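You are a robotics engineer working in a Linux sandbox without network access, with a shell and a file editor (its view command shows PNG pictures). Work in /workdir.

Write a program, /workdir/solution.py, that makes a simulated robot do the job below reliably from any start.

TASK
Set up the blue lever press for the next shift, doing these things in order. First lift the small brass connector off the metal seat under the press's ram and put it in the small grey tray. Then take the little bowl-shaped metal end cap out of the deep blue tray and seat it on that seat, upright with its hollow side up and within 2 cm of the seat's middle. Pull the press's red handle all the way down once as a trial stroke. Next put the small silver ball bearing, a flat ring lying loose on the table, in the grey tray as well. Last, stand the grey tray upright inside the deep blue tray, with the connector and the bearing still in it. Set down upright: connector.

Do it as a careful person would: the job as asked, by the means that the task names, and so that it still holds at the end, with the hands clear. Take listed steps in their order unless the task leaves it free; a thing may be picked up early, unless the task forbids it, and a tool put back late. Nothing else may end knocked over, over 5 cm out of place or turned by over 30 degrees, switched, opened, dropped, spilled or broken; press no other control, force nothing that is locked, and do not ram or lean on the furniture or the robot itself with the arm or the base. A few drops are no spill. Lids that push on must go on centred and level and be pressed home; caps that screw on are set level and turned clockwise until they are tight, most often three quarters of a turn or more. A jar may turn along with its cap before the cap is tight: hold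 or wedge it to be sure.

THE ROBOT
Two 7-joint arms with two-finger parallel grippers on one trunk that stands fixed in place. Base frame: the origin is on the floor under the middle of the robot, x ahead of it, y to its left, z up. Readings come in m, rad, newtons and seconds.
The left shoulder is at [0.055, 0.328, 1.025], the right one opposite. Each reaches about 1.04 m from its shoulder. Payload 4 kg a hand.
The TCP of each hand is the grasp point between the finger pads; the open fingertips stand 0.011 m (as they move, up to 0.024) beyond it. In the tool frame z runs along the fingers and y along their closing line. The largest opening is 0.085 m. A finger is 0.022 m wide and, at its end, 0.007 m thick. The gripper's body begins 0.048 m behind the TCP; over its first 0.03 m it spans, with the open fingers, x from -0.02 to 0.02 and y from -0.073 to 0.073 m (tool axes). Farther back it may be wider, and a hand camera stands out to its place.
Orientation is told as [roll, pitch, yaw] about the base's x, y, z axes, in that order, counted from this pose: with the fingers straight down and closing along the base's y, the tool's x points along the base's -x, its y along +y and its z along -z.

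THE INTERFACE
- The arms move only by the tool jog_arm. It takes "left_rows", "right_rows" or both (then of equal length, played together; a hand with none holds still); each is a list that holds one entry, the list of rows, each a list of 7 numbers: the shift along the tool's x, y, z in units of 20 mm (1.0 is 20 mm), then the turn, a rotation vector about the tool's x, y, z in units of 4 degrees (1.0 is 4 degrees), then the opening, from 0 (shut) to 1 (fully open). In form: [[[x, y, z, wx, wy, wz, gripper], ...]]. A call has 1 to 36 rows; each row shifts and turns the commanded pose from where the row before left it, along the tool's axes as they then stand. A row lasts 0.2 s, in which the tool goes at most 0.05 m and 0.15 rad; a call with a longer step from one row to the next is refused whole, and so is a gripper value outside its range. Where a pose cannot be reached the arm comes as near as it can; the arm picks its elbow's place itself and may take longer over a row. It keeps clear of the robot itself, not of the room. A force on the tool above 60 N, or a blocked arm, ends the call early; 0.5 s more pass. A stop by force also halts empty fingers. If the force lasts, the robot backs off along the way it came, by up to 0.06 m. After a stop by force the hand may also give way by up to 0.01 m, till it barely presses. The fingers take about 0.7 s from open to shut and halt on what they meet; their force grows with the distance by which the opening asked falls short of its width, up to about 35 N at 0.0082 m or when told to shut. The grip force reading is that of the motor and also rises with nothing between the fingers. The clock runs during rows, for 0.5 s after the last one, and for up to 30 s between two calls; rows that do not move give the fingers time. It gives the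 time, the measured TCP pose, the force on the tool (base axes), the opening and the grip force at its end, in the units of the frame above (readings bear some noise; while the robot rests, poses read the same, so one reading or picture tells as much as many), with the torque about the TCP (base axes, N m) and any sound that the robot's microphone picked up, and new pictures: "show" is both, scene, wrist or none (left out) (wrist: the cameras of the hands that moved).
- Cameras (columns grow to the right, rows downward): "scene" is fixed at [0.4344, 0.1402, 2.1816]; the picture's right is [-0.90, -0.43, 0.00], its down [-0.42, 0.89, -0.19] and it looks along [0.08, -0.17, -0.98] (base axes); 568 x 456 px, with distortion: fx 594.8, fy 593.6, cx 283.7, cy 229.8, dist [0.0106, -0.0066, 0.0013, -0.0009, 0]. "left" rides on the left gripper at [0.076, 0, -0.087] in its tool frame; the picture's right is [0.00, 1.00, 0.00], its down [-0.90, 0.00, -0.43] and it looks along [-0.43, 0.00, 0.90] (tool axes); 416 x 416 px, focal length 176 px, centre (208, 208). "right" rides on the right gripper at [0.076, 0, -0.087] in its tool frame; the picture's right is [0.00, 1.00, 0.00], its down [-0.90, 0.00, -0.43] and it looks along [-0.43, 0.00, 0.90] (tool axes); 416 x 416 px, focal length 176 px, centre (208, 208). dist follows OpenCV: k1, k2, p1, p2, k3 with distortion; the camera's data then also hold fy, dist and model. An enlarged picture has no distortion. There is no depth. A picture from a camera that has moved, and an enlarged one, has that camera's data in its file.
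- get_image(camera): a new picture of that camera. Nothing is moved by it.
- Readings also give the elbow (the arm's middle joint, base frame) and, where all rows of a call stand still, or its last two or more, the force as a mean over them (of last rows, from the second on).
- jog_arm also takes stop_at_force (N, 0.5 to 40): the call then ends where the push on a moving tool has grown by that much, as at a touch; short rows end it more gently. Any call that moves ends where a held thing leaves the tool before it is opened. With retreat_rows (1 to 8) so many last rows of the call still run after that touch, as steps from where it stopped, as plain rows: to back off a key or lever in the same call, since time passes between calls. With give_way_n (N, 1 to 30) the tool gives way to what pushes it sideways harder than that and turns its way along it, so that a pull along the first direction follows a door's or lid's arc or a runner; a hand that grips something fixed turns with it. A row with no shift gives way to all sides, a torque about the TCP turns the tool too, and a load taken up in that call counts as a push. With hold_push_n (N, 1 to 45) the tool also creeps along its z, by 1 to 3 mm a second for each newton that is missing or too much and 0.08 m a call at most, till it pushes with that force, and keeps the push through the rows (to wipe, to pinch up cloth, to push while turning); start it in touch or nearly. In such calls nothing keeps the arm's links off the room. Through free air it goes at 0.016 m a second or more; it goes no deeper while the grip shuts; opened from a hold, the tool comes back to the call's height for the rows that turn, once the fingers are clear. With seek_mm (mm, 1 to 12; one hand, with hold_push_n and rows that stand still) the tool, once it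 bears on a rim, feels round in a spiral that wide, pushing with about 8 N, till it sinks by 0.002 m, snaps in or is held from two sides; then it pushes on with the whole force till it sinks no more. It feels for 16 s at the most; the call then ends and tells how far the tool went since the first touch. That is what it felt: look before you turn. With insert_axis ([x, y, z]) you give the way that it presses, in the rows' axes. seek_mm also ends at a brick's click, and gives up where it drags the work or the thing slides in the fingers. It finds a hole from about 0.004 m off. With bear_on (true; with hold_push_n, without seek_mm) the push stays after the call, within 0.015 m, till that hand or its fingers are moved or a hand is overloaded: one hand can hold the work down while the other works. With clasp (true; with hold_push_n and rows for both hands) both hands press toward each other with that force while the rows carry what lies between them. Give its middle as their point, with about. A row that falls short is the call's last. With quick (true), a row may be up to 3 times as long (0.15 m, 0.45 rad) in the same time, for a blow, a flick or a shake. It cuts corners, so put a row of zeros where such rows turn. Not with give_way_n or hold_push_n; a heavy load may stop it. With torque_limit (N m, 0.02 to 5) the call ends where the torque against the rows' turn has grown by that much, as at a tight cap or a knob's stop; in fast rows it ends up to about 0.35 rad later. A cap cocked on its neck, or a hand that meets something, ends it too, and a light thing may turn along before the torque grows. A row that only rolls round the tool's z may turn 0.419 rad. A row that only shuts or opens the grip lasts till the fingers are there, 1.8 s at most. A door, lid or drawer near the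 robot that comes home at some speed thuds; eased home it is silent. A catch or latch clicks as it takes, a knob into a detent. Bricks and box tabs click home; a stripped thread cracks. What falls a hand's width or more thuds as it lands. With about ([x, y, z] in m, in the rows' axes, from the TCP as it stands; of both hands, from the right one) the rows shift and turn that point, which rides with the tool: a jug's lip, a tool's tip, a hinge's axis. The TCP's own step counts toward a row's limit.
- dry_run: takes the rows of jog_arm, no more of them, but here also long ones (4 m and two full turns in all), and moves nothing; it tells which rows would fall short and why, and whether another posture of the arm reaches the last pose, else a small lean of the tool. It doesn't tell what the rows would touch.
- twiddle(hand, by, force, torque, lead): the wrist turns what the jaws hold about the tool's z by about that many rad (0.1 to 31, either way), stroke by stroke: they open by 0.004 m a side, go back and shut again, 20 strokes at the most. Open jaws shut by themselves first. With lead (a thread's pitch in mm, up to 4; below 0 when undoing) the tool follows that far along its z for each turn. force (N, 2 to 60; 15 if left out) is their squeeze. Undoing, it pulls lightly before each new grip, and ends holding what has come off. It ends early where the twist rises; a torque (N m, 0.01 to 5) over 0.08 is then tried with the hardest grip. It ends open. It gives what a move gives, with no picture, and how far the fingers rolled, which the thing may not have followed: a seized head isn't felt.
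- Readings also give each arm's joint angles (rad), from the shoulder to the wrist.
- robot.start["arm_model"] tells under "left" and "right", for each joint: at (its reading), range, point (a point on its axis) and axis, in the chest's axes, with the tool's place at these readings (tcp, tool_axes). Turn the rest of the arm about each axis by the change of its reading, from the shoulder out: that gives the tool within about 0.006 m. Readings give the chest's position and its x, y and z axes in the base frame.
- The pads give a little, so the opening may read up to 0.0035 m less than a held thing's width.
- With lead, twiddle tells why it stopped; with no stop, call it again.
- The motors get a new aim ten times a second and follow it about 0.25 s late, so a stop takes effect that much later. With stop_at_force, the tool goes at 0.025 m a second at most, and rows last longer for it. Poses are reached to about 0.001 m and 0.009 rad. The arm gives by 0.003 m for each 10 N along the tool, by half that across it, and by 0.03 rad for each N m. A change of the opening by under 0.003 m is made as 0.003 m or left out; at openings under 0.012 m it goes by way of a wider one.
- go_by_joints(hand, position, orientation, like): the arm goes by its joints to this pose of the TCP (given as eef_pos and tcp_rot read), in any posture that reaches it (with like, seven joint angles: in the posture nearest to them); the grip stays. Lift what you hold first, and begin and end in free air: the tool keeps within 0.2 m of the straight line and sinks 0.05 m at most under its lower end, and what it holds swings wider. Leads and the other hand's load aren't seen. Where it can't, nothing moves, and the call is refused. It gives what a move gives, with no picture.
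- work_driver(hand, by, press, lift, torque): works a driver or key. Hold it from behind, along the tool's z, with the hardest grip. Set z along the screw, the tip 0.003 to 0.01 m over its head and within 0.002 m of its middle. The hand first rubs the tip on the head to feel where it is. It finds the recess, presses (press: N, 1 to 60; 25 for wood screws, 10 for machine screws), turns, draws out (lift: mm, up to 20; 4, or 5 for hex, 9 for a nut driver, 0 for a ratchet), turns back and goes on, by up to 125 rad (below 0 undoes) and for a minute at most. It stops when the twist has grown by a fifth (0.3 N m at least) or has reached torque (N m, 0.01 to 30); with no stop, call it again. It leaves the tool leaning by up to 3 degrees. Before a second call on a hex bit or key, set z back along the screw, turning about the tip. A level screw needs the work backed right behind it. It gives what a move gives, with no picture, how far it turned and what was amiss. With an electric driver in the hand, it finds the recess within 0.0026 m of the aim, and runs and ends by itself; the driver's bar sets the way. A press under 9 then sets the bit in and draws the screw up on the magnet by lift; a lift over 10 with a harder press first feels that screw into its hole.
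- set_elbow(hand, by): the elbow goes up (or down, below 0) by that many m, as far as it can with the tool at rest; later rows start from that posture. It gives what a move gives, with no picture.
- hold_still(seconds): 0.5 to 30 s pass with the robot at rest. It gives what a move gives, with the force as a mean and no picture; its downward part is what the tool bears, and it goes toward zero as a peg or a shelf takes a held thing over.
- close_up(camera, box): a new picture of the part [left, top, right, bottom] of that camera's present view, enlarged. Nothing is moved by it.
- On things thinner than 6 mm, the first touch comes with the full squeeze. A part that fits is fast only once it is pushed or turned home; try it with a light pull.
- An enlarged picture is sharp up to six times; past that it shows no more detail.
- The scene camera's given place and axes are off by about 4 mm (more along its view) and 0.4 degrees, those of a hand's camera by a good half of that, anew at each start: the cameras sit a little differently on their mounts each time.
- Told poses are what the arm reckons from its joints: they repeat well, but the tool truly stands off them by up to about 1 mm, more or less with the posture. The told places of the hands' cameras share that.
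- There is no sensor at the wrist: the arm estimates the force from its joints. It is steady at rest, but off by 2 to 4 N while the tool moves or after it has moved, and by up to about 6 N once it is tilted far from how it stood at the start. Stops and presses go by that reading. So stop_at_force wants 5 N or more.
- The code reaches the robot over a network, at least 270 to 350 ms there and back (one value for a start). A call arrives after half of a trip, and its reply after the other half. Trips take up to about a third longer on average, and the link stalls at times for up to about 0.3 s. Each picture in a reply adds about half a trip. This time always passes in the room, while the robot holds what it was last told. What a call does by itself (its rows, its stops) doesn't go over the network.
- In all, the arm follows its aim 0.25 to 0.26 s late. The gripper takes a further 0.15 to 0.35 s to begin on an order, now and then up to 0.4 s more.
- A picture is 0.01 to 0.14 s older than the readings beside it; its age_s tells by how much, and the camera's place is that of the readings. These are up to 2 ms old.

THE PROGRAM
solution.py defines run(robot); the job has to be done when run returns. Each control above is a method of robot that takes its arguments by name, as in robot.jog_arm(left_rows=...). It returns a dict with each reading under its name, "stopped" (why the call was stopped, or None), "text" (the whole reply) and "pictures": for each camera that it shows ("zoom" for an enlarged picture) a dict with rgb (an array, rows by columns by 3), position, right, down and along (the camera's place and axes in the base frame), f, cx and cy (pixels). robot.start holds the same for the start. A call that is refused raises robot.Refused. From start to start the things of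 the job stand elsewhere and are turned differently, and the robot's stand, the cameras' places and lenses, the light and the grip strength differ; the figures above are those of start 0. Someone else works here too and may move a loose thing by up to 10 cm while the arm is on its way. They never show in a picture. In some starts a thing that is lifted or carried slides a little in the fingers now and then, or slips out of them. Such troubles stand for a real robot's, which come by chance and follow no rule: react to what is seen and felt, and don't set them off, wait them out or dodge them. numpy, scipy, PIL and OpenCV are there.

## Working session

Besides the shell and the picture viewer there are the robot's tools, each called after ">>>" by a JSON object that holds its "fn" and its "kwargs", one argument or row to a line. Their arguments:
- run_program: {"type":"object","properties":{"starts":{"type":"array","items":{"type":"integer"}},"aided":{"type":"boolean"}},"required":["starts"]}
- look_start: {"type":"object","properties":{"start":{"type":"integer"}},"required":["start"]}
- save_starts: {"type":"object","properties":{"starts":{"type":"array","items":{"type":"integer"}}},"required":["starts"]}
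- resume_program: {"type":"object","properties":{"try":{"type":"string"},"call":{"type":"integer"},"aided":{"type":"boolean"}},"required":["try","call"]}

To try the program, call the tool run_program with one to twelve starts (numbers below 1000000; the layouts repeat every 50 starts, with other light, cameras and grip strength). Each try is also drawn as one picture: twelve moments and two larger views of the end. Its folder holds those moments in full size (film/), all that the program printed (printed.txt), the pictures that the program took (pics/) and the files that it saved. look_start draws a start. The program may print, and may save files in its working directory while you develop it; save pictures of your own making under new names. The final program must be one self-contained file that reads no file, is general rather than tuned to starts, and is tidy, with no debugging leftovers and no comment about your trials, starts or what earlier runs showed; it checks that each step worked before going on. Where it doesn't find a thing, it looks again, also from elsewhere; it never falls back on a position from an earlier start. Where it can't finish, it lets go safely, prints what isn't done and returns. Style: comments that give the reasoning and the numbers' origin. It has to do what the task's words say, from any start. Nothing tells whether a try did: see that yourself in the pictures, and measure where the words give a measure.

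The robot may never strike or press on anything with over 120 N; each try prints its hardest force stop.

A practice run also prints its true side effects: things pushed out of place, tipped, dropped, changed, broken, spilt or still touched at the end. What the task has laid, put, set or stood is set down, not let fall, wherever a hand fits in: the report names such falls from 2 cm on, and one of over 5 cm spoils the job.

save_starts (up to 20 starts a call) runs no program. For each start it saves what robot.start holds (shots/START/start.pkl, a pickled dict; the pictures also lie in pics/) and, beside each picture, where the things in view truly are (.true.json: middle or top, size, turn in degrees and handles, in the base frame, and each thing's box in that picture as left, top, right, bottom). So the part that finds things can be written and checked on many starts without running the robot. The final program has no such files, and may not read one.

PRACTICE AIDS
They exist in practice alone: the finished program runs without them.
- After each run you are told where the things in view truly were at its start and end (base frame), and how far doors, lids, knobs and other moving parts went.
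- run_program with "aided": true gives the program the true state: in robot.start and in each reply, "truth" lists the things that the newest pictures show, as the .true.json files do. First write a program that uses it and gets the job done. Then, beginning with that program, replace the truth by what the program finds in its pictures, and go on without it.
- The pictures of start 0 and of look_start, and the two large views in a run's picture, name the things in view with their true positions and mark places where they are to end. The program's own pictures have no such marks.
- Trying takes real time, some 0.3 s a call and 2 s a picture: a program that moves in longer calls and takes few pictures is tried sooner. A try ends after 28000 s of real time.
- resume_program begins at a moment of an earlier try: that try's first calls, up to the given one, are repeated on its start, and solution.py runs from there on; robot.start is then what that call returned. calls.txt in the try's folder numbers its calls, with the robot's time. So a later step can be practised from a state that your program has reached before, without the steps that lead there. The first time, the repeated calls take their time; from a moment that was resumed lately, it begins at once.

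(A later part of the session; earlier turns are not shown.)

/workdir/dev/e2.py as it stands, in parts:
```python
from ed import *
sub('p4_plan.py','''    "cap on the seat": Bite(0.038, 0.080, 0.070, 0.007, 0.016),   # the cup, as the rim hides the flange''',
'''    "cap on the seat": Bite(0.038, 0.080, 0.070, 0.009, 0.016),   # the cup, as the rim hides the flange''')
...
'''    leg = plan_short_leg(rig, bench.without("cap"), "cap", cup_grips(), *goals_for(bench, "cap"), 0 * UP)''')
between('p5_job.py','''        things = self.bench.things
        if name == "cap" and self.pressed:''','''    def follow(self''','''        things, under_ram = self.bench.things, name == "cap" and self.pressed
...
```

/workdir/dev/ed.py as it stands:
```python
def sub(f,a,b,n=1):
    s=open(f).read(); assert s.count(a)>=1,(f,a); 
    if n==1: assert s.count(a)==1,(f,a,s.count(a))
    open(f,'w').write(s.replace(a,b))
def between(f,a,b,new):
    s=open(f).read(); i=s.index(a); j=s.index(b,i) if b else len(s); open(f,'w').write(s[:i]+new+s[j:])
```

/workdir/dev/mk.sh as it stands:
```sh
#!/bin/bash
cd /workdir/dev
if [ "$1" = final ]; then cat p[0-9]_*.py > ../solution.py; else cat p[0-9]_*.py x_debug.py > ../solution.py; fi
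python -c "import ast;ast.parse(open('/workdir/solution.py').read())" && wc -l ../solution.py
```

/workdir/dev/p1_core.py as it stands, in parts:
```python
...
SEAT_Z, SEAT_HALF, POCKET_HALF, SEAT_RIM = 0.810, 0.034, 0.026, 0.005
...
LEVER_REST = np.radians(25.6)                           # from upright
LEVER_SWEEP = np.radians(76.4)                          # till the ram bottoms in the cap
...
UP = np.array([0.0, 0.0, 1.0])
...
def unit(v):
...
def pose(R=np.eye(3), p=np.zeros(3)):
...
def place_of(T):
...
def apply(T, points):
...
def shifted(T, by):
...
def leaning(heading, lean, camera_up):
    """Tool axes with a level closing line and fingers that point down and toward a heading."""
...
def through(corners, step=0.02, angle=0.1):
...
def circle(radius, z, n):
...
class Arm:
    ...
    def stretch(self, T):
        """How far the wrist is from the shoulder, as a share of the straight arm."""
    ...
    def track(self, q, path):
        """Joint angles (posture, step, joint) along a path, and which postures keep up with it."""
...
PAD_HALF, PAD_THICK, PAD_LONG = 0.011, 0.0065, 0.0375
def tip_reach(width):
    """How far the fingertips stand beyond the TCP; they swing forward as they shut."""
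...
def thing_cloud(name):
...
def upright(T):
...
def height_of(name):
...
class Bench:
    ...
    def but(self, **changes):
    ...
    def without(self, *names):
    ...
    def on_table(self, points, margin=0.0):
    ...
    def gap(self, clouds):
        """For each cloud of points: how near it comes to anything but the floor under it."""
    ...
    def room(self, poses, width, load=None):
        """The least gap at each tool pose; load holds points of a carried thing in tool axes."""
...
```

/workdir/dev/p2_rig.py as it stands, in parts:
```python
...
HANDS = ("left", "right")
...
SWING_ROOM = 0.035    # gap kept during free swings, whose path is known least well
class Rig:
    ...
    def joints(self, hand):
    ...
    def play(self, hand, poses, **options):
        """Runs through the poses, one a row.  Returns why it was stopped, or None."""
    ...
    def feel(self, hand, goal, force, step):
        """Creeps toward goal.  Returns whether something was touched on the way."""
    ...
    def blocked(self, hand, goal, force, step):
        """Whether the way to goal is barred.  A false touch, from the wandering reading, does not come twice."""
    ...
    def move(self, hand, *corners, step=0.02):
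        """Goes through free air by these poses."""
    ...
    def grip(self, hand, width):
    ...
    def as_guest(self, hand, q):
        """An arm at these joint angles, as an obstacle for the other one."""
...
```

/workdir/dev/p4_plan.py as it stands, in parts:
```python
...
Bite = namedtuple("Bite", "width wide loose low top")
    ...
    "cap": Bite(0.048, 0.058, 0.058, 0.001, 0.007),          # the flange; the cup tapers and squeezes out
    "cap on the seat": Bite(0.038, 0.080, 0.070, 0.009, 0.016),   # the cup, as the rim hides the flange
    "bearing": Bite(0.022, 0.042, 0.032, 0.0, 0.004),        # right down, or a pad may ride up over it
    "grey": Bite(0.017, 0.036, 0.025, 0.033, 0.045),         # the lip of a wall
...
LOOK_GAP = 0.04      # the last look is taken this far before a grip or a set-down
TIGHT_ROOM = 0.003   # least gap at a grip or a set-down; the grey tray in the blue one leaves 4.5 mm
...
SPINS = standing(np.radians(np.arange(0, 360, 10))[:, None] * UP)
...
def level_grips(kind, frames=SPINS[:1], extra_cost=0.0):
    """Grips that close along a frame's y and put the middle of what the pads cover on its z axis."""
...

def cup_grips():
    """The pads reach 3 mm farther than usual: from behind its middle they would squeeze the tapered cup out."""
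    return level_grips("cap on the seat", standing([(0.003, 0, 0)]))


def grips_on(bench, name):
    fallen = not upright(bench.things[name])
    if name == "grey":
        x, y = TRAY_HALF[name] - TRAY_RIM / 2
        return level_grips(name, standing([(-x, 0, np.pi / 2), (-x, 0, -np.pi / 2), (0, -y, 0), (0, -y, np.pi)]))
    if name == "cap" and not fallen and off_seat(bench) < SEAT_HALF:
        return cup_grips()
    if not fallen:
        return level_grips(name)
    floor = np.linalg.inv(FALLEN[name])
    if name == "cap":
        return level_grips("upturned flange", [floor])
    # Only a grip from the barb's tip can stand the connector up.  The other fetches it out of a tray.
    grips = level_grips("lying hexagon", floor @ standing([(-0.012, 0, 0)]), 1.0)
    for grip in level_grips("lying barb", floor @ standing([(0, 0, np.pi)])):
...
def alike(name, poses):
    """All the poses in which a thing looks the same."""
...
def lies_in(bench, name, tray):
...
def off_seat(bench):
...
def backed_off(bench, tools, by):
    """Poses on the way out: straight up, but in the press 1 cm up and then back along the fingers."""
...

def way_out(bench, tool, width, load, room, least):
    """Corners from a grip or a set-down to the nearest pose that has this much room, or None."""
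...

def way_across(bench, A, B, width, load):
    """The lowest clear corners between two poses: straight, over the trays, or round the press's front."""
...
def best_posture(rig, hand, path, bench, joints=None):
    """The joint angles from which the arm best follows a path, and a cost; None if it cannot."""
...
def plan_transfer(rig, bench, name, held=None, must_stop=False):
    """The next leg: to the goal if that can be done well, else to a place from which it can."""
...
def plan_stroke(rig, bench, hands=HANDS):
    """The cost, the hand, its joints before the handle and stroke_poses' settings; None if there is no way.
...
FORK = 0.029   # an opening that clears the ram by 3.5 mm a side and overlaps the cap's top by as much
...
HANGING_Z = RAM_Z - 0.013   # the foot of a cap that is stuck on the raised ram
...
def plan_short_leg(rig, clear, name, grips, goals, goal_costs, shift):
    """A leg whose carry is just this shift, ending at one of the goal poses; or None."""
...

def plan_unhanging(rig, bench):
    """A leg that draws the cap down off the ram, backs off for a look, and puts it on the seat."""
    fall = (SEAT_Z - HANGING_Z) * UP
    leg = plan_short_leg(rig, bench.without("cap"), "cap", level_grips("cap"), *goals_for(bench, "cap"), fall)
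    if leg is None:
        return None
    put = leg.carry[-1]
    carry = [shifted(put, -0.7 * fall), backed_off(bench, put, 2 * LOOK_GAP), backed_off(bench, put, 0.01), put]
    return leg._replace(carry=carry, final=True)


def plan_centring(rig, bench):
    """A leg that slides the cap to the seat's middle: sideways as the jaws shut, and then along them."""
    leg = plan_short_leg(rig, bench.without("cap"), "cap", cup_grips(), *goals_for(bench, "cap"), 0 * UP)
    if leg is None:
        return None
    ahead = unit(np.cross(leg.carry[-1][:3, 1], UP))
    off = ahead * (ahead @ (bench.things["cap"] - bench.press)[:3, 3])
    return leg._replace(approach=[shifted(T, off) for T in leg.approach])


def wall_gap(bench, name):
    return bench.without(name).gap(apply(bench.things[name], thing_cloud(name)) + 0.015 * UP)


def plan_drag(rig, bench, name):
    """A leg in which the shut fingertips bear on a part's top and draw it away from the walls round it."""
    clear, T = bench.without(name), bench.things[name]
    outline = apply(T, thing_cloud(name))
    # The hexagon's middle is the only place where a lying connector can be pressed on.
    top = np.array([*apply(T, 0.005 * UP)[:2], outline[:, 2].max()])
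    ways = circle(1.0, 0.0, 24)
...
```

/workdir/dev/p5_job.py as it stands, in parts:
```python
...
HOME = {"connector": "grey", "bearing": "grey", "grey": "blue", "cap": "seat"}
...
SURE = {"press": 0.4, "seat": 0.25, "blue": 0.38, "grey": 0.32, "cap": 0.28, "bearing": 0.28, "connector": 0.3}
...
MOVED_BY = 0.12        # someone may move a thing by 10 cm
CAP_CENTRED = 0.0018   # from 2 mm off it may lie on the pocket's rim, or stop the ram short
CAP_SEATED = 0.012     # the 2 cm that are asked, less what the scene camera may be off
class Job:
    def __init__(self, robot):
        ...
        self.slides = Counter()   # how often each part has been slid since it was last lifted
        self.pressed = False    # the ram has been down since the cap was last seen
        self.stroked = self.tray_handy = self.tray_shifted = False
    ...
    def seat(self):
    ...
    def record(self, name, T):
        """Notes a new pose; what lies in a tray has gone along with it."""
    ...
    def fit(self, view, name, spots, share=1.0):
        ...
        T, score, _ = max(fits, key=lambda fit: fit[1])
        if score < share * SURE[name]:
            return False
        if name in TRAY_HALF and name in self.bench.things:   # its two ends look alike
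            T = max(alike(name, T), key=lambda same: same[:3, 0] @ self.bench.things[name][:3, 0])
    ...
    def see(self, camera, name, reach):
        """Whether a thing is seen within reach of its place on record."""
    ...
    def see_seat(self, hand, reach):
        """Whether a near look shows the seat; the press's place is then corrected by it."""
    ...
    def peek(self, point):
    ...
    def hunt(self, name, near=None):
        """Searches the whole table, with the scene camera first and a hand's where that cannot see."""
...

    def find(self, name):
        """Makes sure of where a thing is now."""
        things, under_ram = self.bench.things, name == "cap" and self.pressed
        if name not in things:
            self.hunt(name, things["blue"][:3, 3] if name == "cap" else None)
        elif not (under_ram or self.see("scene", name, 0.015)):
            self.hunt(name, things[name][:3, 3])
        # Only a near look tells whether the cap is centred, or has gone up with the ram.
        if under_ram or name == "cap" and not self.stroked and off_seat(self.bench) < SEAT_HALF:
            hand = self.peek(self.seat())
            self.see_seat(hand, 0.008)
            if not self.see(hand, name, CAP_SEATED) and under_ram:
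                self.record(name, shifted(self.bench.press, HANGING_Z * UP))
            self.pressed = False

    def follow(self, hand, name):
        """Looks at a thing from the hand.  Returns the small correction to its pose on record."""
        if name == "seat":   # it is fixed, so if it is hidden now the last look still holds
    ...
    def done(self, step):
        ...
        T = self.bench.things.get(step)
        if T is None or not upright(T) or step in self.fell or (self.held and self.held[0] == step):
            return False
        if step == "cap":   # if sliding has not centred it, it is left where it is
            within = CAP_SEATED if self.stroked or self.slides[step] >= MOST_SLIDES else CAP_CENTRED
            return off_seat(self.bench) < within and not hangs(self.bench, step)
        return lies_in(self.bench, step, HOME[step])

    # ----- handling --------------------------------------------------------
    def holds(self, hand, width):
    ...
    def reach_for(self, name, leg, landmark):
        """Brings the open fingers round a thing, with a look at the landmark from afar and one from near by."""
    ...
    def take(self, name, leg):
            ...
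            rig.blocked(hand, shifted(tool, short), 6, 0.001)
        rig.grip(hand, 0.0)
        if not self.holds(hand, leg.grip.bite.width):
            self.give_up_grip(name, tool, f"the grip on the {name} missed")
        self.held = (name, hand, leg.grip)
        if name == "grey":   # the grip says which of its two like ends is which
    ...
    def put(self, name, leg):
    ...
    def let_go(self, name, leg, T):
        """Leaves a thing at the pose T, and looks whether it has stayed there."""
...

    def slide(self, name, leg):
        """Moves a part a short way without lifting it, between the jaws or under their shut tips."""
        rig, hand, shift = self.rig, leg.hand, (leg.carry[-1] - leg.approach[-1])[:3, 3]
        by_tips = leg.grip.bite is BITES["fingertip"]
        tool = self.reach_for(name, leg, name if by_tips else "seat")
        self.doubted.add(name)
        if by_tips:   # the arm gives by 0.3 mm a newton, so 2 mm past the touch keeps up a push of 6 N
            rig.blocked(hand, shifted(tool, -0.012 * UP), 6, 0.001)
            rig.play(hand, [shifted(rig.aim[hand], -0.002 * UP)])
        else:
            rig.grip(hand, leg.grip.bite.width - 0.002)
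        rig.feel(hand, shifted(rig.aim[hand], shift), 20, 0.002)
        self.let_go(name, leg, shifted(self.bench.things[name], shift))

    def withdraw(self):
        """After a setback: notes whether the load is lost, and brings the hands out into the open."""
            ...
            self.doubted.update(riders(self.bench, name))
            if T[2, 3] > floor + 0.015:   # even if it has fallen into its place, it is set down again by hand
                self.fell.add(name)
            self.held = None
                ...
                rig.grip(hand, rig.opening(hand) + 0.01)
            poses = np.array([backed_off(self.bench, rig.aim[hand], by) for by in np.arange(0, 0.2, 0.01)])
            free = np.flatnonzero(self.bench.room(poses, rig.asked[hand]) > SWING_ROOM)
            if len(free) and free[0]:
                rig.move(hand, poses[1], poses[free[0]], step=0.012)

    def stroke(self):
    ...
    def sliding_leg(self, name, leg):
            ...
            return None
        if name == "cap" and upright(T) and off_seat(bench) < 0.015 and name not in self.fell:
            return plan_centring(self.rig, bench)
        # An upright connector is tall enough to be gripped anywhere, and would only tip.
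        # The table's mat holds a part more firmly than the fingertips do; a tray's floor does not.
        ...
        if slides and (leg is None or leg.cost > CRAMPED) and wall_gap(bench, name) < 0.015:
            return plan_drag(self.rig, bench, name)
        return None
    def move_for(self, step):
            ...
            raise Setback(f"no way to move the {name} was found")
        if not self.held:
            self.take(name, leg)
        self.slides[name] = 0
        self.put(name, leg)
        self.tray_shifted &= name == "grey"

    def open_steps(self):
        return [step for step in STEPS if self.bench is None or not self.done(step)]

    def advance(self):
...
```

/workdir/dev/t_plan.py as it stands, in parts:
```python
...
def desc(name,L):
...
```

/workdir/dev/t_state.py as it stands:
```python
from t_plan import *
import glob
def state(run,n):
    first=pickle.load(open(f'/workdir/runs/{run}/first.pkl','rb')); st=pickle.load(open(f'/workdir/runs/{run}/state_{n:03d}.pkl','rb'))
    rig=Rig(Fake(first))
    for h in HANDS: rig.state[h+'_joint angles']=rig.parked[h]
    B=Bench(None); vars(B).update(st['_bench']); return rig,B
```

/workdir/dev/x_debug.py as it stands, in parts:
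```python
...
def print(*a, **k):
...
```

```bash
cd /workdir/dev; cat t_plan.py | head -50; cat > t_61.py <<'E'
from t_state import *
import time
rig,B=state('033_start61',137)
print({n:apply(np.linalg.inv(B.press),T[:3,3]).round(3) for n,T in B.things.items()}, place_of(B.press), {n:np.degrees(place_of(np.linalg.inv(B.press)@T)[2]).round() for n,T in B.things.items()})
bench=B
down = bench.without("cap").but(lever=LEVER_REST + LEVER_SWEEP)
tips = np.array([[x, 0, tip_reach(FORK)] for x in (-PAD_HALF, PAD_HALF)])
alone = {hand: plan_stroke(rig, bench, [hand]) for hand in HANDS}
print({h:a and (round(a[0],2),a[3]) for h,a in alone.items()})
for lean, camera_up in itertools.product(np.radians(np.arange(45, 81, 5)), (True, False)):
    R = leaning(0.0, lean, camera_up)
    lowest = min(tips @ R.T, key=lambda tip: tip[2])
    forks=bench.press @ SPINS @ pose(R, (SEAT_Z + height_of("cap") + 0.001) * UP - lowest)
    r=down.room(forks, FORK); w=down.room(backed_off(bench, forks, 0.07), FORK)
    print('%.0f'%np.degrees(lean),camera_up,[(10*i,int(r[i]*1e3),int(w[i]*1e3),*[round(float(rig.arms[h].stretch(forks[i])),2) for h in HANDS]) for i in range(36) if r[i]>0.001])
E
python t_61.py; ls ../runs/033_start61 | head -40
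```

```text
from load import *
class Fake:
    def __init__(s,st): s.start=dict(st)
def setup(s,jit=0):
    T=truth(s); rig=Rig(Fake(start(s)))
    for h in HANDS: rig.state[h+'_joint angles']=rig.parked[h]
    z=dict(connector=SEAT_Z,blue=.75,grey=.75,cap=.757,bearing=.75)
    B=Bench(standing(T['press'])); B.things={n:standing(T[n],z[n]) for n in z}
    return rig,B
def desc(name,L):
    if L is None: return name+' NONE'
    R=L.grip.tool
    return '%s%s w%.0f %s%2.0f%s c%.1f'%(name[:4],'' if L.final else '*',L.grip.bite.width*1e3,L.hand[0],np.degrees(np.arccos(min(1,-R[2,2]))),'u' if R[2,0]>1e-3 else 'd',L.cost)
def simulate(s,rig,B):
    o='%2d'%s; B=B.without('connector'); B.things['cap']=pose(B.press[:3,:3],B.things['cap'][:3,3])
    for k in range(3):
        t0=time.time(); L=plan_transfer(rig,B,'cap'); o+=' | '+desc('cap',L)+' %.0fs'%(time.time()-t0)
        if L is None: break
        B=B.having('cap',L.carry[-1]@np.linalg.inv(L.grip.tool))
        if L.final: break
    for off in ((0.005,0,0),(0,0.005,0),(0,0,HANGING_Z-SEAT_Z)):
        L=plan_reseating(rig,B.having('cap',B.press@pose(p=np.add(off,SEAT_Z*UP)))); o+=' | '+desc('re',L)
        if L: o+=' h%.0f'%np.degrees(np.arccos(abs(L.carry[-1][:3,1]@B.press[:3,1])))
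    print(o,flush=True); return B
if __name__=='__main__':
    for s in map(int,sys.argv[1:]): simulate(s,*setup(s))
{'blue': array([-0.205, -0.002,  0.75 ]), 'grey': array([-0.488,  0.316,  0.75 ]), 'connector': array([-0.487,  0.316,  0.757]), 'cap': array([-0.   ,  0.001,  0.81 ]), 'bearing': array([-0.188,  0.3  ,  0.75 ])} [ 0.824 -0.213 -0.789] {'blue': np.float64(86.0), 'grey': np.float64(88.0), 'connector': np.float64(0.0), 'cap': np.float64(0.0), 'bearing': np.float64(0.0)}
{'left': None, 'right': (np.float64(1.44), (array([0.25 , 0.933, 0.259]), 0.3, 1))}
45 True []
45 False [(50, 3, 12, 1.06, 0.75), (60, 3, -6, 1.11, 0.75), (70, 2, -7, 1.16, 0.76), (130, 3, -13, 1.46, 1.02), (230, 3, -13, 1.53, 1.36), (290, 2, -7, 1.26, 1.25), (300, 3, -6, 1.21, 1.21)]
50 True [(30, 3, 23, 0.97, 0.76), (40, 3, 23, 1.0, 0.73), (50, 3, 17, 1.05, 0.72), (60, 3, -2, 1.1, 0.72), (300, 3, -2, 1.2, 1.23), (310, 3, 17, 1.15, 1.18), (320, 3, 23, 1.09, 1.13), (330, 3, 23, 1.04, 1.07), (340, 3, 23, 1.0, 1.01), (350, 3, 19, 0.97, 0.96)]
50 False [(50, 3, 17, 1.05, 0.72), (60, 3, -2, 1.1, 0.72), (70, 2, -9, 1.15, 0.73), (290, 2, -9, 1.26, 1.27), (300, 3, -2, 1.2, 1.23)]
55 True [(40, 3, 28, 0.98, 0.71), (50, 3, 21, 1.03, 0.69), (60, 1, 1, 1.09, 0.69), (300, 1, 1, 1.2, 1.25), (310, 3, 21, 1.14, 1.19)]
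55 False [(50, 3, 8, 1.03, 0.69), (60, 1, 1, 1.09, 0.69), (70, 1, -11, 1.14, 0.71), (290, 1, -11, 1.26, 1.29), (300, 1, 1, 1.2, 1.25)]
60 True [(50, 3, 23, 1.02, 0.67)]
60 False []
65 True [(50, 3, 8, 1.01, 0.65)]
65 False []
70 True []
70 False []
75 True []
75 False []
80 True []
80 False []
calls.txt
dbg.txt
film
film.png
first.pkl
log.pkl
pics
printed.txt
solution.py
state_002.pkl
state_053.pkl
state_082.pkl
state_108.pkl
state_137.pkl
state_171.pkl
state_177.pkl
state_184.pkl
state_185.pkl
state_186.pkl
state_187.pkl
```

```bash
cd /workdir/dev; cat >> t_61.py <<'E'
print('----')
forks=[];lab=[]
for lean, camera_up in itertools.product(np.radians(np.arange(45, 76, 2.5)), (True, False)):
    R = leaning(0.0, lean, camera_up)
    lowest = min(tips @ R.T, key=lambda tip: tip[2])
    forks.append(bench.press @ SPINS @ pose(R, (SEAT_Z + height_of("cap") + 0.001) * UP - lowest)); lab+=[(round(np.degrees(lean),1),camera_up,10*i) for i in range(36)]
forks=np.concatenate(forks); ok=down.room(forks, FORK) > 0.002
waits = backed_off(bench, forks, 0.07); room = down.room(waits, FORK); st=rig.arms['left'].stretch(forks)
for i in np.flatnonzero(ok&(st<0.99)):
    path = through([waits[i], backed_off(bench, forks[i], 0.01), forks[i]])
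    posture = best_posture(rig, 'left', path, down); s=None
    if posture:
        q = rig.arms['left'].track(posture[0][None], path)[0][0]
        both = np.concatenate([rig.as_guest('left', q[0]), rig.as_guest('left', q[-1])])
        s = plan_stroke(rig, bench.but(guest=both), ['right'])
    print(lab[i],round(st[i],3),round(room[i],3),posture and round(posture[1],2),s and s[0])
E
python t_61.py | sed -n '/----/,$p'; grep -E "^#|looking" ../runs/033_start61/dbg.txt | head -40
```

```text
----
(np.float64(50.0), True, 30) 0.971 0.024 1.02 None
(np.float64(50.0), True, 350) 0.968 0.02 1.16 None
(np.float64(52.5), True, 30) 0.959 0.026 0.86 None
(np.float64(55.0), True, 40) 0.984 0.028 0.42 None
(np.float64(57.5), True, 40) 0.975 0.03 0.31 None
#7 t11 [22s] hunt blue
#8 t11 [32s] hunt grey
#9 t11 [89s] peek [ 0.8214 -0.2214  0.81  ]
#15 t52 [140s] find cap
#15 t52 [140s] hunt cap
#21 t64 [178s] find bearing
#21 t64 [178s] hunt bearing
#25 t64 [201s] take connector w11 right lean 60u cost 4.8 final False
#43 t111 [270s] put connector w11 right lean 60u cost 4.8 final False
#53 t135 [337s] take connector w11 left lean 10u cost 0.4 final True
#72 t178 [434s] put connector w11 left lean 10u cost 0.4 final True
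#82 t198 [479s] take cap w48 right lean 20u cost 5.2 final False
#99 t242 [543s] put cap w48 right lean 20u cost 5.2 final False
#108 t263 [601s] take cap w48 right lean 55u cost 2.1 final True
#124 t292 [689s] put cap w48 right lean 55u cost 2.1 final True
#137 t320 [776s] stroke 
#171 t405 [1004s] find cap
#171 t405 [1004s] peek [ 0.8237 -0.2131  0.81  ]
no way to move the cap was found; looking again
#177 t417 [1048s] withdraw 
#177 t417 [1048s] find cap
#178 t417 [1055s] hunt cap
no way to move the cap was found; looking again
#184 t432 [1121s] withdraw 
#184 t432 [1121s] find cap
no way to move the cap was found; looking again
#185 t432 [1186s] withdraw 
#185 t432 [1186s] find cap
no way to move the cap was found; looking again
#186 t432 [1250s] withdraw 
#186 t432 [1250s] find cap
no way to move the cap was found; looking again
#187 t432 [1313s] withdraw 
#187 t432 [1313s] find cap
no way to move the cap was found; looking again
#188 t432 [1383s] withdraw 
```

```bash
cd /workdir/dev; mkdir -p bak5; cp p*.py x_debug.py bak5/; cat > e3.py <<'E'
from ed import *
f='p4_plan.py'
sub(f,'''    "cap on the seat": Bite(0.038, 0.080, 0.070, 0.009, 0.016),   # the cup, as the rim hides the flange
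''','')
between(f,'def cup_grips','def grips_on','')
sub(f,'''    if name == "cap" and not fallen and off_seat(bench) < SEAT_HALF:
        return cup_grips()
''','')
between(f,'def way_out','def way_across','''def way_out(bench, tool, width, load, room, least, tight=TIGHT_ROOM):
    """Corners from a grip or a set-down to the nearest pose that has this much room, or None."""
    reaches = np.arange(1, 22) / 100
    # Beside the press the beam may be overhead; the hand then rises a little and leaves along its fingers.
    for bend in (reaches[-1], LOOK_GAP):
        poses = np.array([shifted(backed_off(bench, tool, min(r, bend)), -max(r - bend, 0) * tool[:3, 2])
                          for r in reaches])
        gaps = bench.room(poses, width, load)
        free = np.flatnonzero((gaps >= room) & (reaches >= least))
        if len(free) and gaps[:free[0] + 1].min() >= tight:
            return [poses[0], *poses[:free[0]][reaches[:free[0]] == bend], poses[free[0]]]
    return None


''')
between(f,'def plan_unhanging',None,'''def plan_unhanging(rig, bench):
    """A leg that only draws the cap down off the ram, far enough for it to be carried out from under it."""
    drawn = -0.04 * UP
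    return plan_short_leg(rig, bench.without("cap"), "cap", level_grips("cap"),
                          alike("cap", shifted(bench.things["cap"], drawn)), 0.0, drawn)


def wall_gap(bench, name):
    return bench.without(name).gap(apply(bench.things[name], thing_cloud(name)) + 0.015 * UP)


def into_the_open(bench, name):
    """A shift of 3 cm that takes a part away from the walls round it, and over no edge."""
    clear, T = bench.without(name), bench.things[name]
    ways = circle(1.0, 0.0, 24)
    outline = apply(T, thing_cloud(name)) + 0.015 * UP
    gaps = sum(clear.gap(outline + far * ways[:, None]) for far in (0.008, 0.016, 0.03))
    level = clear.level((T[:3, 3] + 0.045 * ways)[:, :2]) == clear.level(T[None, :2, 3])
    return 0.03 * ways[(gaps + (level & clear.on_table(T[:3, 3] + 0.1 * ways))).argmax()]


def plan_drag(rig, bench, name, shift):
    """A leg in which the shut fingertips bear on a part's top and draw it along by this shift."""
    T = bench.things[name]
    # The hexagon's middle is the only place where a lying connector can be pressed on.
    top = np.array([*apply(T, 0.005 * UP)[:2], apply(T, thing_cloud(name))[:, 2].max()])
    leads = np.array([0.0, 0.003, 0.006])   # pressed on too near its leading edge, the part would tip
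    ends = pose(bench.press[:3, :3], top + shift + np.outer(leads, unit(shift)))
    return plan_short_leg(rig, bench.without(name), name, level_grips("fingertip"),
                          (ends[:, None] @ SPINS).reshape(-1, 4, 4), np.repeat(100 * leads, len(SPINS)), shift)
''')
f='p5_job.py'
sub(f,'CAP_CENTRED = 0.0018   # from 2 mm off it may lie on the pocket\'s rim, or stop the ram short',
      'CAP_CENTRED = 0.0022   # the pocket leaves it 2.5 mm of play; farther off it lies on the rim')
sub(f,'self.pressed = False    # the ram has been down since the cap was last seen','self.pressed = False    # the ram has been down since the cap was last seen or held')
sub(f,'''        if score < share * SURE[name]:
            return False
''','''        if name in self.bench.things and not (upright(self.bench.things[name]) or T is None or upright(T)):
            share *= 0.75   # it is known to have fallen, so less proof of that is needed
        if score < share * SURE[name]:
            return False
''')
between(f,'    def find(self','    def follow','''    def find(self, name):
        """Makes sure of where a thing is now."""
        things, under_ram = self.bench.things, name == "cap" and self.pressed
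        if name not in things:
            self.hunt(name, things["blue"][:3, 3] if name == "cap" else None)
        elif not (under_ram or self.see("scene", name, 0.015)):
            self.hunt(name, things[name][:3, 3])
        # Only a near look tells whether the cap is centred, or has gone up with the ram.
        if under_ram or name == "cap" and not self.stroked and off_seat(self.bench) < SEAT_HALF:
            hand = self.peek(self.seat())
            self.see_seat(hand, 0.008)
            things[name][2, 3] = SEAT_Z
            self.pressed = not self.see(hand, name, CAP_SEATED) and under_ram
            if self.pressed:
                self.record(name, shifted(self.bench.press, HANGING_Z * UP))

''')
sub(f,'''        rig.grip(hand, 0.0)
        if not self.holds(hand, leg.grip.bite.width):
''','''        rig.grip(hand, 0.0)
        self.pressed &= name != "cap"
        if not self.holds(hand, leg.grip.bite.width):
''')
between(f,'    def slide(self','    def withdraw','''    def slide(self, name, leg):
        """Draws a part a short way along under the shut fingertips."""
        rig, hand, shift = self.rig, leg.hand, (leg.carry[-1] - leg.approach[-1])[:3, 3]
        tool = self.reach_for(name, leg, name)
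        self.doubted.add(name)
        # The arm gives by 0.3 mm a newton, so 2 mm past the touch keeps up a push of 6 N.
        rig.blocked(hand, shifted(tool, -0.014 * UP), 6, 0.001)
        rig.play(hand, [shifted(rig.aim[hand], -0.002 * UP)])
        rig.feel(hand, shifted(rig.aim[hand], shift), 20, 0.002)
        self.let_go(name, leg, shifted(self.bench.things[name], shift))

''')
sub(f,'''            if T[2, 3] > floor + 0.015:   # even if it has fallen into its place, it is set down again by hand
''','''            # Even if it has fallen into its place it is set down again by hand, except in the seat's tight pocket.
            if T[2, 3] > floor + 0.015:
''')
sub(f,'''            poses = np.array([backed_off(self.bench, rig.aim[hand], by) for by in np.arange(0, 0.2, 0.01)])
            free = np.flatnonzero(self.bench.room(poses, rig.asked[hand]) > SWING_ROOM)
            if len(free) and free[0]:
                rig.move(hand, poses[1], poses[free[0]], step=0.012)
''','''            if self.bench.room(rig.aim[hand][None], rig.asked[hand])[0] < SWING_ROOM:
                way = functools.partial(way_out, self.bench, rig.aim[hand], rig.asked[hand], None, SWING_ROOM, 0.0)
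                rig.move(hand, *(way() or way(tight=-np.inf) or [rig.aim[hand]]), step=0.012)
''')
sub(f,'''        if T is None or not upright(T) or step in self.fell or (self.held and self.held[0] == step):
            return False
''','''        if T is None or not upright(T) or (self.held and self.held[0] == step):
            return False
''')
sub(f,'''        return lies_in(self.bench, step, HOME[step])
''','''        return lies_in(self.bench, step, HOME[step]) and step not in self.fell
''')
sub(f,'''        if name == "cap" and upright(T) and off_seat(bench) < 0.015 and name not in self.fell:
            return plan_centring(self.rig, bench)
''','''        if name == "cap" and upright(T) and off_seat(bench) < SEAT_HALF:   # there the rim hides its flange
            return plan_drag(self.rig, bench, name, self.seat() - T[:3, 3])
''')
sub(f,'return plan_drag(self.rig, bench, name)','return plan_drag(self.rig, bench, name, into_the_open(bench, name))')
sub(f,'''        if not self.held:
            self.take(name, leg)
        self.slides[name] = 0
        self.put(name, leg)
        self.tray_shifted &= name == "grey"
''','''        self.slides[name] = 0
        if not self.held:
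            self.take(name, leg)
        if len(leg.carry) > 1:   # off the ram the cap is only drawn; its carry is planned from there
            self.put(name, leg)
            self.tray_shifted &= name == "grey"
''')
E
PYTHONPATH=. python e3.py && ./mk.sh && cat load.py | head -20; cat > t_61b.py <<'E'
from t_state import *
import time
rig,B=state('033_start61',177)
L=plan_unhanging(rig,B); print(desc('cap',L))
h=L.hand; q=rig.arms[h].track(L.joints[None],through([*L.approach,*L.carry],0.02,0.1))[0][0,-1]
rig.state[h+'_joint angles']=q; rig.aim[h]=L.carry[-1]
t0=time.time();M=plan_transfer(rig,B,'cap',(h,L.grip)); print(desc('cap',M),time.time()-t0)
rig,B=state('033_start57',sorted(int(f[-7:-4]) for f in glob.glob('/workdir/runs/033_start57/state_*.pkl'))[-1])
t0=time.time();M=plan_transfer(rig,B,'bearing'); print(desc('bearing',M),time.time()-t0)
E
python t_61b.py
```

```text
2094 ../solution.py
import sys,os
sys.path.insert(0,'/workdir/dev')
import glob as _g
for _f in sorted(_g.glob('/workdir/dev/p[0-9]_*.py')): exec(compile(open(_f).read(),_f,'exec'))
import time,pickle
from truth import start,truth
from grid import show
np.set_printoptions(precision=3,suppress=True,linewidth=220)
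def draw(view,name,T,im=None,k=1):
    if im is None: im=cv2.resize(np.uint8(view.rgb*(0.5+0.5*view.open[...,None])),None,fx=k,fy=k,interpolation=cv2.INTER_CUBIC)
    if T is not None:
        for l,f,at,out in edges_of(name,view,T):
            for p in view.pixels(apply(T,at)): cv2.circle(im,tuple(np.int32(np.round((p+0.5)*k-0.5))),1,(255,0,255) if l=='rgb' else (255,255,0),-1)
    return im
cap* w48 r60u c1.7
cap* w48 r60u c5.0 1.3070049285888672
bear* w22 l50u c9.0 8.986487627029419
```

```bash
cd /workdir/dev; grep -E "^#|looking" ../runs/033_start29/dbg.txt | head -50 | cut -c1-120; ls ../runs/033_start29/ | grep state | tr '\n' ' '; echo; grep -E "^#|looking" ../runs/033_start57/dbg.txt | tail -32 | head -16| cut -c1-120; ls ../runs/033_start57/ | grep state | tr '\n' ' '
```

```text
#7 t11 [26s] hunt blue
#8 t11 [52s] hunt grey
#9 t11 [116s] peek [ 0.8883 -0.2083  0.81  ]
#20 t54 [170s] find cap
#20 t54 [170s] hunt cap
#30 t73 [213s] find bearing
#30 t73 [213s] hunt bearing
#33 t73 [223s] take grey w17 left lean 45u cost 5.4 final False
#47 t107 [273s] put grey w17 left lean 45u cost 5.4 final False
#57 t125 [329s] take connector w11 right lean 50u cost 2.7 final True
#75 t163 [404s] put connector w11 right lean 50u cost 2.7 final True
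#86 t188 [462s] take cap w48 left lean 10u cost 5.2 final False
#101 t224 [531s] put cap w48 left lean 10u cost 5.2 final False
#110 t244 [602s] take cap w48 right lean 55u cost 2.4 final True
#128 t282 [724s] put cap w48 right lean 55u cost 2.4 final True
#142 t309 [828s] slide cap w38 right lean 60u cost 0.6 final False
#160 t335 [902s] slide cap w38 right lean 60u cost 0.6 final False
the right hand was stopped: stopped in row 1 (right hand): the held thing left the tool; the commanded pose is now the m
#171 t354 [949s] withdraw 
#172 t356 [954s] find cap
#173 t356 [957s] hunt cap
#183 t374 [1012s] peek [ 0.8923 -0.2106  0.81  ]
#190 t394 [1056s] slide cap w38 right lean 60u cost 0.6 final False
the right hand was stopped: stopped in row 1 (right hand): the held thing left the tool; the commanded pose is now the m
#202 t418 [1110s] withdraw 
#203 t420 [1117s] find cap
#204 t420 [1120s] hunt cap
#223 t433 [1299s] peek [ 0.89   -0.2103  0.81  ]
#236 t500 [1418s] peek [ 0.8961 -0.1708  0.81  ]
#247 t522 [1490s] peek [ 0.9297 -0.2051  0.81  ]
#260 t555 [1585s] peek [ 0.8953 -0.25    0.81  ]
#265 t564 [1620s] peek [ 0.8503 -0.2156  0.81  ]
#270 t574 [1661s] peek [ 0.8634 -0.1832  0.79  ]
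#277 t596 [1720s] peek [ 0.9293 -0.2418  0.79  ]
the cap was not found; looking again
#285 t617 [1781s] withdraw 
#285 t617 [1781s] find cap
#286 t617 [1789s] hunt cap
#295 t638 [1861s] take cap w47 right lean 160d cost 6.2 final False
the cap is not where it was; looking again
#304 t661 [1933s] withdraw 
#304 t661 [1933s] find cap
#305 t661 [1936s] hunt cap
#312 t683 [1997s] take cap w47 right lean 160d cost 6.2 final False
the cap is not where it was; looking again
#321 t704 [2065s] withdraw 
#321 t704 [2065s] find cap
#322 t704 [2068s] hunt cap
#329 t726 [2127s] take cap w47 right lean 160d cost 6.2 final False
the cap is not where it was; looking again
state_002.pkl state_057.pkl state_086.pkl state_110.pkl state_142.pkl state_160.pkl state_172.pkl state_203.pkl state_285.pkl state_304.pkl state_321.pkl state_338.pkl state_355.pkl state_372.pkl 
#21 t60 [210s] hunt bearing
#26 t60 [225s] take connector w11 left lean 60u cost 2.5 final True
#40 t96 [279s] put connector w11 left lean 60u cost 2.5 final True
#50 t115 [326s] take cap w48 right lean 40u cost 5.4 final False
#68 t161 [413s] put cap w48 right lean 40u cost 5.4 final False
#78 t184 [466s] take cap w48 right lean 55u cost 2.0 final True
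#90 t209 [520s] put cap w48 right lean 55u cost 2.0 final True
#103 t232 [589s] stroke 
#144 t348 [838s] find cap
#144 t348 [838s] peek [ 0.8793 -0.0177  0.81  ]
#148 t352 [855s] take bearing w22 left lean 30u cost 7.2 final True
the bearing has been moved; looking again
#161 t379 [911s] withdraw 
#161 t379 [932s] take grey w17 right lean 0d cost 5.3 final False
#180 t448 [1074s] put grey w17 right lean 0d cost 5.3 final False
no way to move the bearing was found; looking again
state_002.pkl state_050.pkl state_078.pkl state_103.pkl state_144.pkl state_161.pkl state_190.pkl state_191.pkl state_192.pkl state_193.pkl state_194.pkl 
```

```bash
cd /workdir/dev; sed -n '/^#128/,/^#160/p' ../runs/033_start29/dbg.txt | cut -c1-170; cat > resume.txt <<'E'
033_start29 142 309
033_start29 285 617
033_start61 177 417
033_start57 161 379
E
ls hook*.py 2>/dev/null; grep -n "^142\|^ *142\|^ *285\|^ *141" ../runs/033_start29/calls.txt | head
```

```text
#128 t282 [724s] put cap w48 right lean 55u cost 2.4 final True
   #132 t292 see seat      rightz s0.56 v0.63 [ 0.8924 -0.2098  0.    ] err   1.4   2.2
   #133 t292 see cap       rightz s0.59 v0.95 [ 0.8386 -0.1942  0.8603] err   1.6   1.8 dz 0
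   in hand: slid [-0.2866  1.5893  2.0061] err [0.9792 2.1125 2.3399] tilt 0
   #135 t299 jog_arm right [0.8829, -0.2082, 0.8406] F [-0.4, -0.1, -0.8] op 0.0468 
   #136 t301 jog_arm right [0.8833, -0.2083, 0.8371] F [-1.2, 0.4, 0.2] op 0.0468 stopped in row 7 (right hand): the force on the tool changed by as much as was asked; th
   #137 t303 jog_arm right [0.8832, -0.2081, 0.8372] F [-1.1, 0.4, 1.0] op 0.0468 stopped in row 6 (right hand): the force on the tool changed by as much as was asked; th
   #141 t309 see seat      rightz s0.58 v0.81 [ 0.8928 -0.2113  0.    ] err   1.8   0.7
   #142 t309 see cap       rightz s0.49 v1.00 [ 0.8934 -0.2091  0.81  ] err   1.4   1.9 dz 0
#142 t309 [828s] slide cap w38 right lean 60u cost 0.6 final False
   #148 t317 see seat      rightz s0.55 v0.80 [ 0.8929 -0.2118  0.    ] err   1.9   0.2
   #151 t322 see seat      rightz s0.59 v0.81 [ 0.8929 -0.2112  0.    ] err   1.9   0.8
   #152 t325 jog_arm right [0.8845, -0.2095, 0.8502] F [-1.4, 2.4, -0.9] op 0.0804 
   #153 t327 jog_arm right [0.8847, -0.2089, 0.8398] F [-0.9, 1.8, 0.9] op 0.0804 
   #155 t330 jog_arm right [0.8847, -0.2089, 0.8401] F [-0.8, 1.8, 1.1] op 0.0372 
   #159 t335 see seat      rightz s0.55 v0.81 [ 0.8928 -0.2117  0.    ] err   1.8   0.3
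   #160 t335 see cap       rightz s0.48 v1.00 [ 0.8933 -0.2099  0.81  ] err   1.3   1.1 dz 0
#160 t335 [902s] slide cap w38 right lean 60u cost 0.6 final False
141:141 309.0 s close_up
142:142 310.1 s close_up
285:285 617.7 s get_image
```

>>> {"fn": "resume_program", "kwargs": {
  "try": "033_start29",
  "call": 142,
  "aided": true
}}

```text
start 29: the program ran to its end; ended at 592 s after 137 calls; force stops 0; side effects: none; picture: runs/034_start29/film.png
truly, at the start (base frame, m): hose connector middle [0.881, -0.216, 0.828], turned 146.0 degrees; ball bearing tray inside top [0.891, 0.215, 0.757], turned 78.0 degrees; end cap middle [0.5, -0.151, 0.765], turned -21.0 degrees; lever press nest top [0.891, -0.212, 0.81], turned -135.0 degrees; lever press handle middle [0.846, -0.224, 1.313], turned to -0.0 degrees (shut 0.0, open 80.0); ball bearing middle [0.815, 0.083, 0.753], turned 43.0 degrees; ball bearing tray middle [0.891, 0.215, 0.772], turned 78.0 degrees; end cap tray inside top [0.511, -0.124, 0.757], turned -18.0 degrees; end cap tray middle [0.511, -0.124, 0.805], turned -18.0 degrees
truly, at the end (base frame, m): hose connector middle [0.533, -0.132, 0.782], turned 136.0 degrees; ball bearing tray inside top [0.532, -0.132, 0.764], turned -18.0 degrees; end cap middle [0.891, -0.212, 0.818], turned -15.0 degrees; lever press nest top [0.891, -0.212, 0.81], turned -135.0 degrees; lever press handle middle [0.846, -0.224, 1.313], turned to -0.0 degrees (shut 0.0, open 80.0); ball bearing middle [0.575, -0.148, 0.767], turned 41.0 degrees; ball bearing tray middle [0.532, -0.132, 0.779], turned -18.0 degrees; end cap tray inside top [0.511, -0.124, 0.757], turned -18.0 degrees
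truly, parts that move: lever press handle turns from 0 (shut) to 80 (open) degrees: -0 at the start, -0 to 76.5 on the way, -0 at the end; lever press ram slides from 0 (shut) to 80 (open) mm: -0 at the start, -0 to 76.5 on the way, 0 at the end
The press is set up.
END #279 t587 [1108s]
```

```bash
cd /workdir/dev; ls ../runs | tail -3; cat ../runs/034_start29/dbg.txt | cut -c1-170 | head -40
```

```text
033_start73
033_start77
034_start29
resumed 033_start29 142
#143 t307 [520s] slide cap w0 right lean 55u cost 0.6 final False
   #147 t310 see cap       rightz s0.48 v1.00 [ 0.8933 -0.2093  0.81  ] err   2.3   1.7 dz 0
   #148 shut: 0.0000 [-0.3  1.8 -1. ]
   #150 t316 see cap       rightz s0.16 v0.42 [ 0.8972 -0.2016  0.81  ] err   6.2   9.4 dz 0
   #150 t316 see cap       rightz s0.48 v0.53 [ 0.8902 -0.2086  0.826 ] err  -0.8   2.4 (fallen model) dz 16
   #151 t316 see cap       rightz s0.04 v0.06 [ 0.8988 -0.0976  0.75  ] err   7.8 113.4 dz -60
   #151 t316 see cap       rightz s0.25 v0.47 [ 0.9019 -0.2035  0.81  ] err  10.9   7.5 dz 0
   #151 t316 see cap       rightz s0.48 v0.50 [ 0.8902 -0.2084  0.826 ] err  -0.8   2.6 (fallen model) dz 16
   #153 t324 jog_arm right [0.8807, -0.2055, 0.8604] F [0.4, 0.3, 0.5] op 0.0 
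   #154 t326 jog_arm right [0.8807, -0.2055, 0.8511] F [-0.8, 0.6, -0.8] op 0.0 
   #155 t330 jog_arm right [0.8802, -0.2051, 0.8415] F [-1.1, 0.4, 1.0] op 0.0 stopped in row 15 (right hand): the force on the tool changed by as much as was asked; the 
   #156 t332 jog_arm right [0.8809, -0.2056, 0.8416] F [-1.3, 0.8, 5.7] op 0.0 
   #158 t334 jog_arm right [0.8809, -0.2056, 0.8416] F [-2.4, 2.1, 7.6] op 0.0 
   #159 shut: 0.0000 [-2.4  2.1  7.5]
   #162 t340 see seat      rightz s0.56 v0.87 [ 0.8926 -0.2108  0.    ] err   1.6   1.2
   #163 t340 see cap       rightz s0.47 v1.00 [ 0.892  -0.2136  0.81  ] err   2.0   1.4 dz 0
#163 t340 [593s] slide cap w0 right lean 55u cost 0.6 final False
   #167 t346 see cap       rightz s0.48 v1.00 [ 0.892  -0.2137  0.81  ] err   2.0   1.3 dz 0
   #168 shut: 0.0000 [ 0.9  0.1 -2.8]
   #170 t352 see cap       rightz s0.15 v0.42 [ 0.8978 -0.2082  0.81  ] err   7.8   6.8 dz 0
   #171 t352 see cap       rightz s0.03 v0.17 [ 0.8942 -0.0904  0.75  ] err   4.2 124.6 dz -60
   #171 t352 see cap       rightz s0.24 v0.21 [ 0.8915 -0.208   0.81  ] err   1.5   7.0 dz 0
   #173 t360 jog_arm right [0.8797, -0.2102, 0.8615] F [-0.7, 0.6, 0.9] op 0.0 
   #174 t362 jog_arm right [0.8795, -0.2095, 0.8508] F [-0.4, 1.7, 0.6] op 0.0 
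   #175 t366 jog_arm right [0.8792, -0.2103, 0.8415] F [0.0, 0.5, 4.8] op 0.0 
   #177 t368 jog_arm right [0.8801, -0.209, 0.8413] F [-1.1, -1.2, 6.3] op 0.0 
   #178 shut: 0.0000 [-1.2 -1.2  6. ]
   #181 t373 see seat      rightz s0.56 v0.87 [ 0.8922 -0.2108  0.    ] err   1.2   1.2
   #182 t373 see cap       rightz s0.48 v1.00 [ 0.8916 -0.2095  0.81  ] err   1.6   1.5 dz 0
#182 t373 [669s] stroke 
   #194 t404 see seat      leftz  s0.58 v0.67 [ 0.8926 -0.2124  0.    ] err   1.6  -0.4
   #195 t404 see cap       leftz  s0.42 v1.00 [ 0.8917 -0.2112  0.81  ] err   1.7  -0.2 dz 0
   #206 shut: 0.0276 [-2.  -0.1  0.6]
   #208 t443 jog_arm right [0.699, -0.0815, 1.0985] F [-1.8, -1.5, 5.0] op 0.0276 heard: thud stopped in row 27 (right hand): the force on the tool changed by as much as 
   #210 t447 jog_arm left [0.8786, -0.1978, 0.8437] F [-0.2, 4.8, 1.3] op 0.0292 
#222 t480 [869s] find cap
#222 t480 [869s] peek [ 0.8926 -0.2124  0.81  ]
   #225 t485 see seat      leftz  s0.62 v0.81 [ 0.8934 -0.2121  0.    ] err   2.4  -0.1
   #226 t485 see cap       leftz  s0.47 v1.00 [ 0.8932 -0.2124  0.81  ] err   2.2  -0.4 dz 0
```

```bash
cd /workdir/dev; grep -h "fallen model" ../runs/03[34]*/dbg.txt | grep " cap " | cut -c1-130 | head -40; grep -c "fallen model" ../runs/03[34]*/dbg.txt
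```

```text
   #76 t193 see cap       rightz s0.56 v1.00 [ 0.326  -0.1467  0.766 ] err   1.0  -0.7 (fallen model) dz 16
   #105 t250 see cap       scenez s0.68 v1.00 [ 0.3273 -0.145   0.766 ] err   2.3   2.0 (fallen model) dz 16
   #106 t250 see cap       scenez s0.67 v1.00 [ 0.3272 -0.1451  0.766 ] err   2.2   1.9 (fallen model) dz 16
   #187 t444 see cap       leftz  s0.49 v1.00 [ 0.8201 -0.2812  0.826 ] err   0.1   1.8 (fallen model) dz 16
   #286 t661 see cap       scenez s0.54 v1.00 [ 0.82   -0.2808  0.826 ] err   0.0   2.2 (fallen model) dz 16
   #261 t590 see cap       scenez s0.51 v0.94 [ 0.8174 -0.2092  0.826 ] err  -1.6   3.8 (fallen model) dz 16
   #29 t73 see cap       scenez s0.48 v1.00 [ 0.5003 -0.1478  0.773 ] err   0.3   3.2 (fallen model) dz 16
   #110 t244 see cap       leftz  s0.54 v1.00 [0.5421 0.0751 0.766 ] err   1.1  -1.9 (fallen model) dz 16
   #121 t268 see cap       rightz s0.48 v1.00 [0.5413 0.0792 0.766 ] err   0.3   2.2 (fallen model) dz 16
   #182 t374 see cap       scenez s0.55 v1.00 [ 0.8874 -0.207   0.826 ] err  -1.6   4.0 (fallen model) dz 16
   #183 t374 see cap       scenez s0.54 v1.00 [ 0.8872 -0.2069  0.826 ] err  -1.8   4.1 (fallen model) dz 16
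   #190 t394 see cap       rightz s0.51 v1.00 [ 0.8878 -0.2097  0.826 ] err  -1.2   1.3 (fallen model) dz 16
   #229 t484 see cap       right  s0.48 v0.65 [ 0.7399 -0.196   0.766 ] err   2.9   1.0 TILT 180 (fallen model) dz 16
   #264 t564 see cap       left   s0.48 v0.47 [ 0.7418 -0.1971  0.766 ] err   4.8  -0.1 TILT 180 (fallen model) dz 16
   #269 t574 see cap       left   s0.51 v0.71 [ 0.7402 -0.1973  0.766 ] err   3.2  -0.3 TILT 180 (fallen model) dz 16
   #270 t574 see cap       leftz  s0.50 v0.74 [ 0.739  -0.1982  0.766 ] err   2.0  -1.2 TILT 180 (fallen model) dz 16
   #294 t638 see cap       scenez s0.64 v1.00 [ 0.7393 -0.194   0.766 ] err   2.3   3.0 TILT 180 (fallen model) dz 16
   #295 t638 see cap       scenez s0.65 v1.00 [ 0.7391 -0.1941  0.766 ] err   2.1   2.9 TILT 180 (fallen model) dz 16
   #311 t683 see cap       scenez s0.65 v1.00 [ 0.7393 -0.194   0.766 ] err   2.3   3.0 TILT 180 (fallen model) dz 16
   #312 t683 see cap       scenez s0.64 v1.00 [ 0.7391 -0.1941  0.766 ] err   2.1   2.9 TILT 180 (fallen model) dz 16
   #320 t704 see cap       rightz s0.48 v1.00 [ 0.7381 -0.1955  0.766 ] err   1.1   1.5 TILT 180 (fallen model) dz 16
   #328 t726 see cap       scenez s0.64 v1.00 [ 0.7393 -0.194   0.766 ] err   2.3   3.0 TILT 180 (fallen model) dz 16
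   #329 t726 see cap       scenez s0.64 v1.00 [ 0.7391 -0.1942  0.766 ] err   2.1   2.8 TILT 180 (fallen model) dz 16
   #337 t748 see cap       rightz s0.48 v1.00 [ 0.7381 -0.1954  0.766 ] err   1.1   1.6 TILT 180 (fallen model) dz 16
   #345 t769 see cap       scenez s0.65 v1.00 [ 0.7393 -0.194   0.766 ] err   2.3   3.0 TILT 180 (fallen model) dz 16
   #346 t769 see cap       scenez s0.65 v1.00 [ 0.7391 -0.1942  0.766 ] err   2.1   2.8 TILT 180 (fallen model) dz 16
   #362 t812 see cap       scenez s0.65 v1.00 [ 0.7392 -0.1941  0.766 ] err   2.2   2.9 TILT 180 (fallen model) dz 16
   #363 t812 see cap       scenez s0.65 v1.00 [ 0.7391 -0.1942  0.766 ] err   2.1   2.8 TILT 180 (fallen model) dz 16
   #379 t856 see cap       scenez s0.65 v1.00 [ 0.7393 -0.194   0.766 ] err   2.3   3.0 TILT 180 (fallen model) dz 16
   #380 t856 see cap       scenez s0.64 v1.00 [ 0.7391 -0.1942  0.766 ] err   2.1   2.8 TILT 180 (fallen model) dz 16
   #28 t74 see cap       scenez s0.52 v1.00 [ 0.5283 -0.0544  0.773 ] err   0.3   1.6 (fallen model) dz 16
   #177 t396 see cap       leftz  s0.49 v1.00 [ 0.8215 -0.2816  0.826 ] err   0.5   2.4 (fallen model) dz 16
   #255 t563 see cap       scenez s0.50 v0.91 [ 0.817  -0.2823  0.826 ] err  -4.0   1.7 (fallen model) dz 16
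   #103 t232 see cap       rightz s0.47 v1.00 [ 0.8796 -0.0202  0.826 ] err   0.6  -0.2 (fallen model) dz 16
   #20 t64 see cap       scenez s0.57 v1.00 [ 0.6932 -0.09    0.773 ] err  -2.8   1.0 (fallen model) dz 16
   #21 t64 see cap       scenez s0.49 v1.00 [ 0.6934 -0.0899  0.773 ] err  -2.6   1.1 (fallen model) dz 16
   #108 t263 see cap       rightz s0.61 v1.00 [0.5825 0.1268 0.766 ] err   3.5  -0.2 (fallen model) dz 16
   #117 t277 see cap       rightz s0.58 v1.00 [0.5806 0.1266 0.766 ] err   1.6  -0.4 (fallen model) dz 16
   #183 t432 see cap       scenez s0.56 v0.82 [ 0.8505 -0.231   0.826 ] err  30.5 -19.0 (fallen model) dz -60
   #184 t432 see cap       scenez s0.48 v0.82 [ 0.8507 -0.2304  0.826 ] err  30.7 -18.4 (fallen model) dz -60
../runs/033_start13/dbg.txt:7
../runs/033_start17/dbg.txt:3
../runs/033_start29/dbg.txt:26
../runs/033_start51/dbg.txt:4
../runs/033_start57/dbg.txt:2
../runs/033_start61/dbg.txt:10
../runs/033_start64/dbg.txt:3
../runs/033_start65/dbg.txt:4
../runs/033_start68/dbg.txt:4
../runs/033_start72/dbg.txt:8
../runs/033_start73/dbg.txt:4
../runs/033_start77/dbg.txt:7
../runs/034_start29/dbg.txt:4
```

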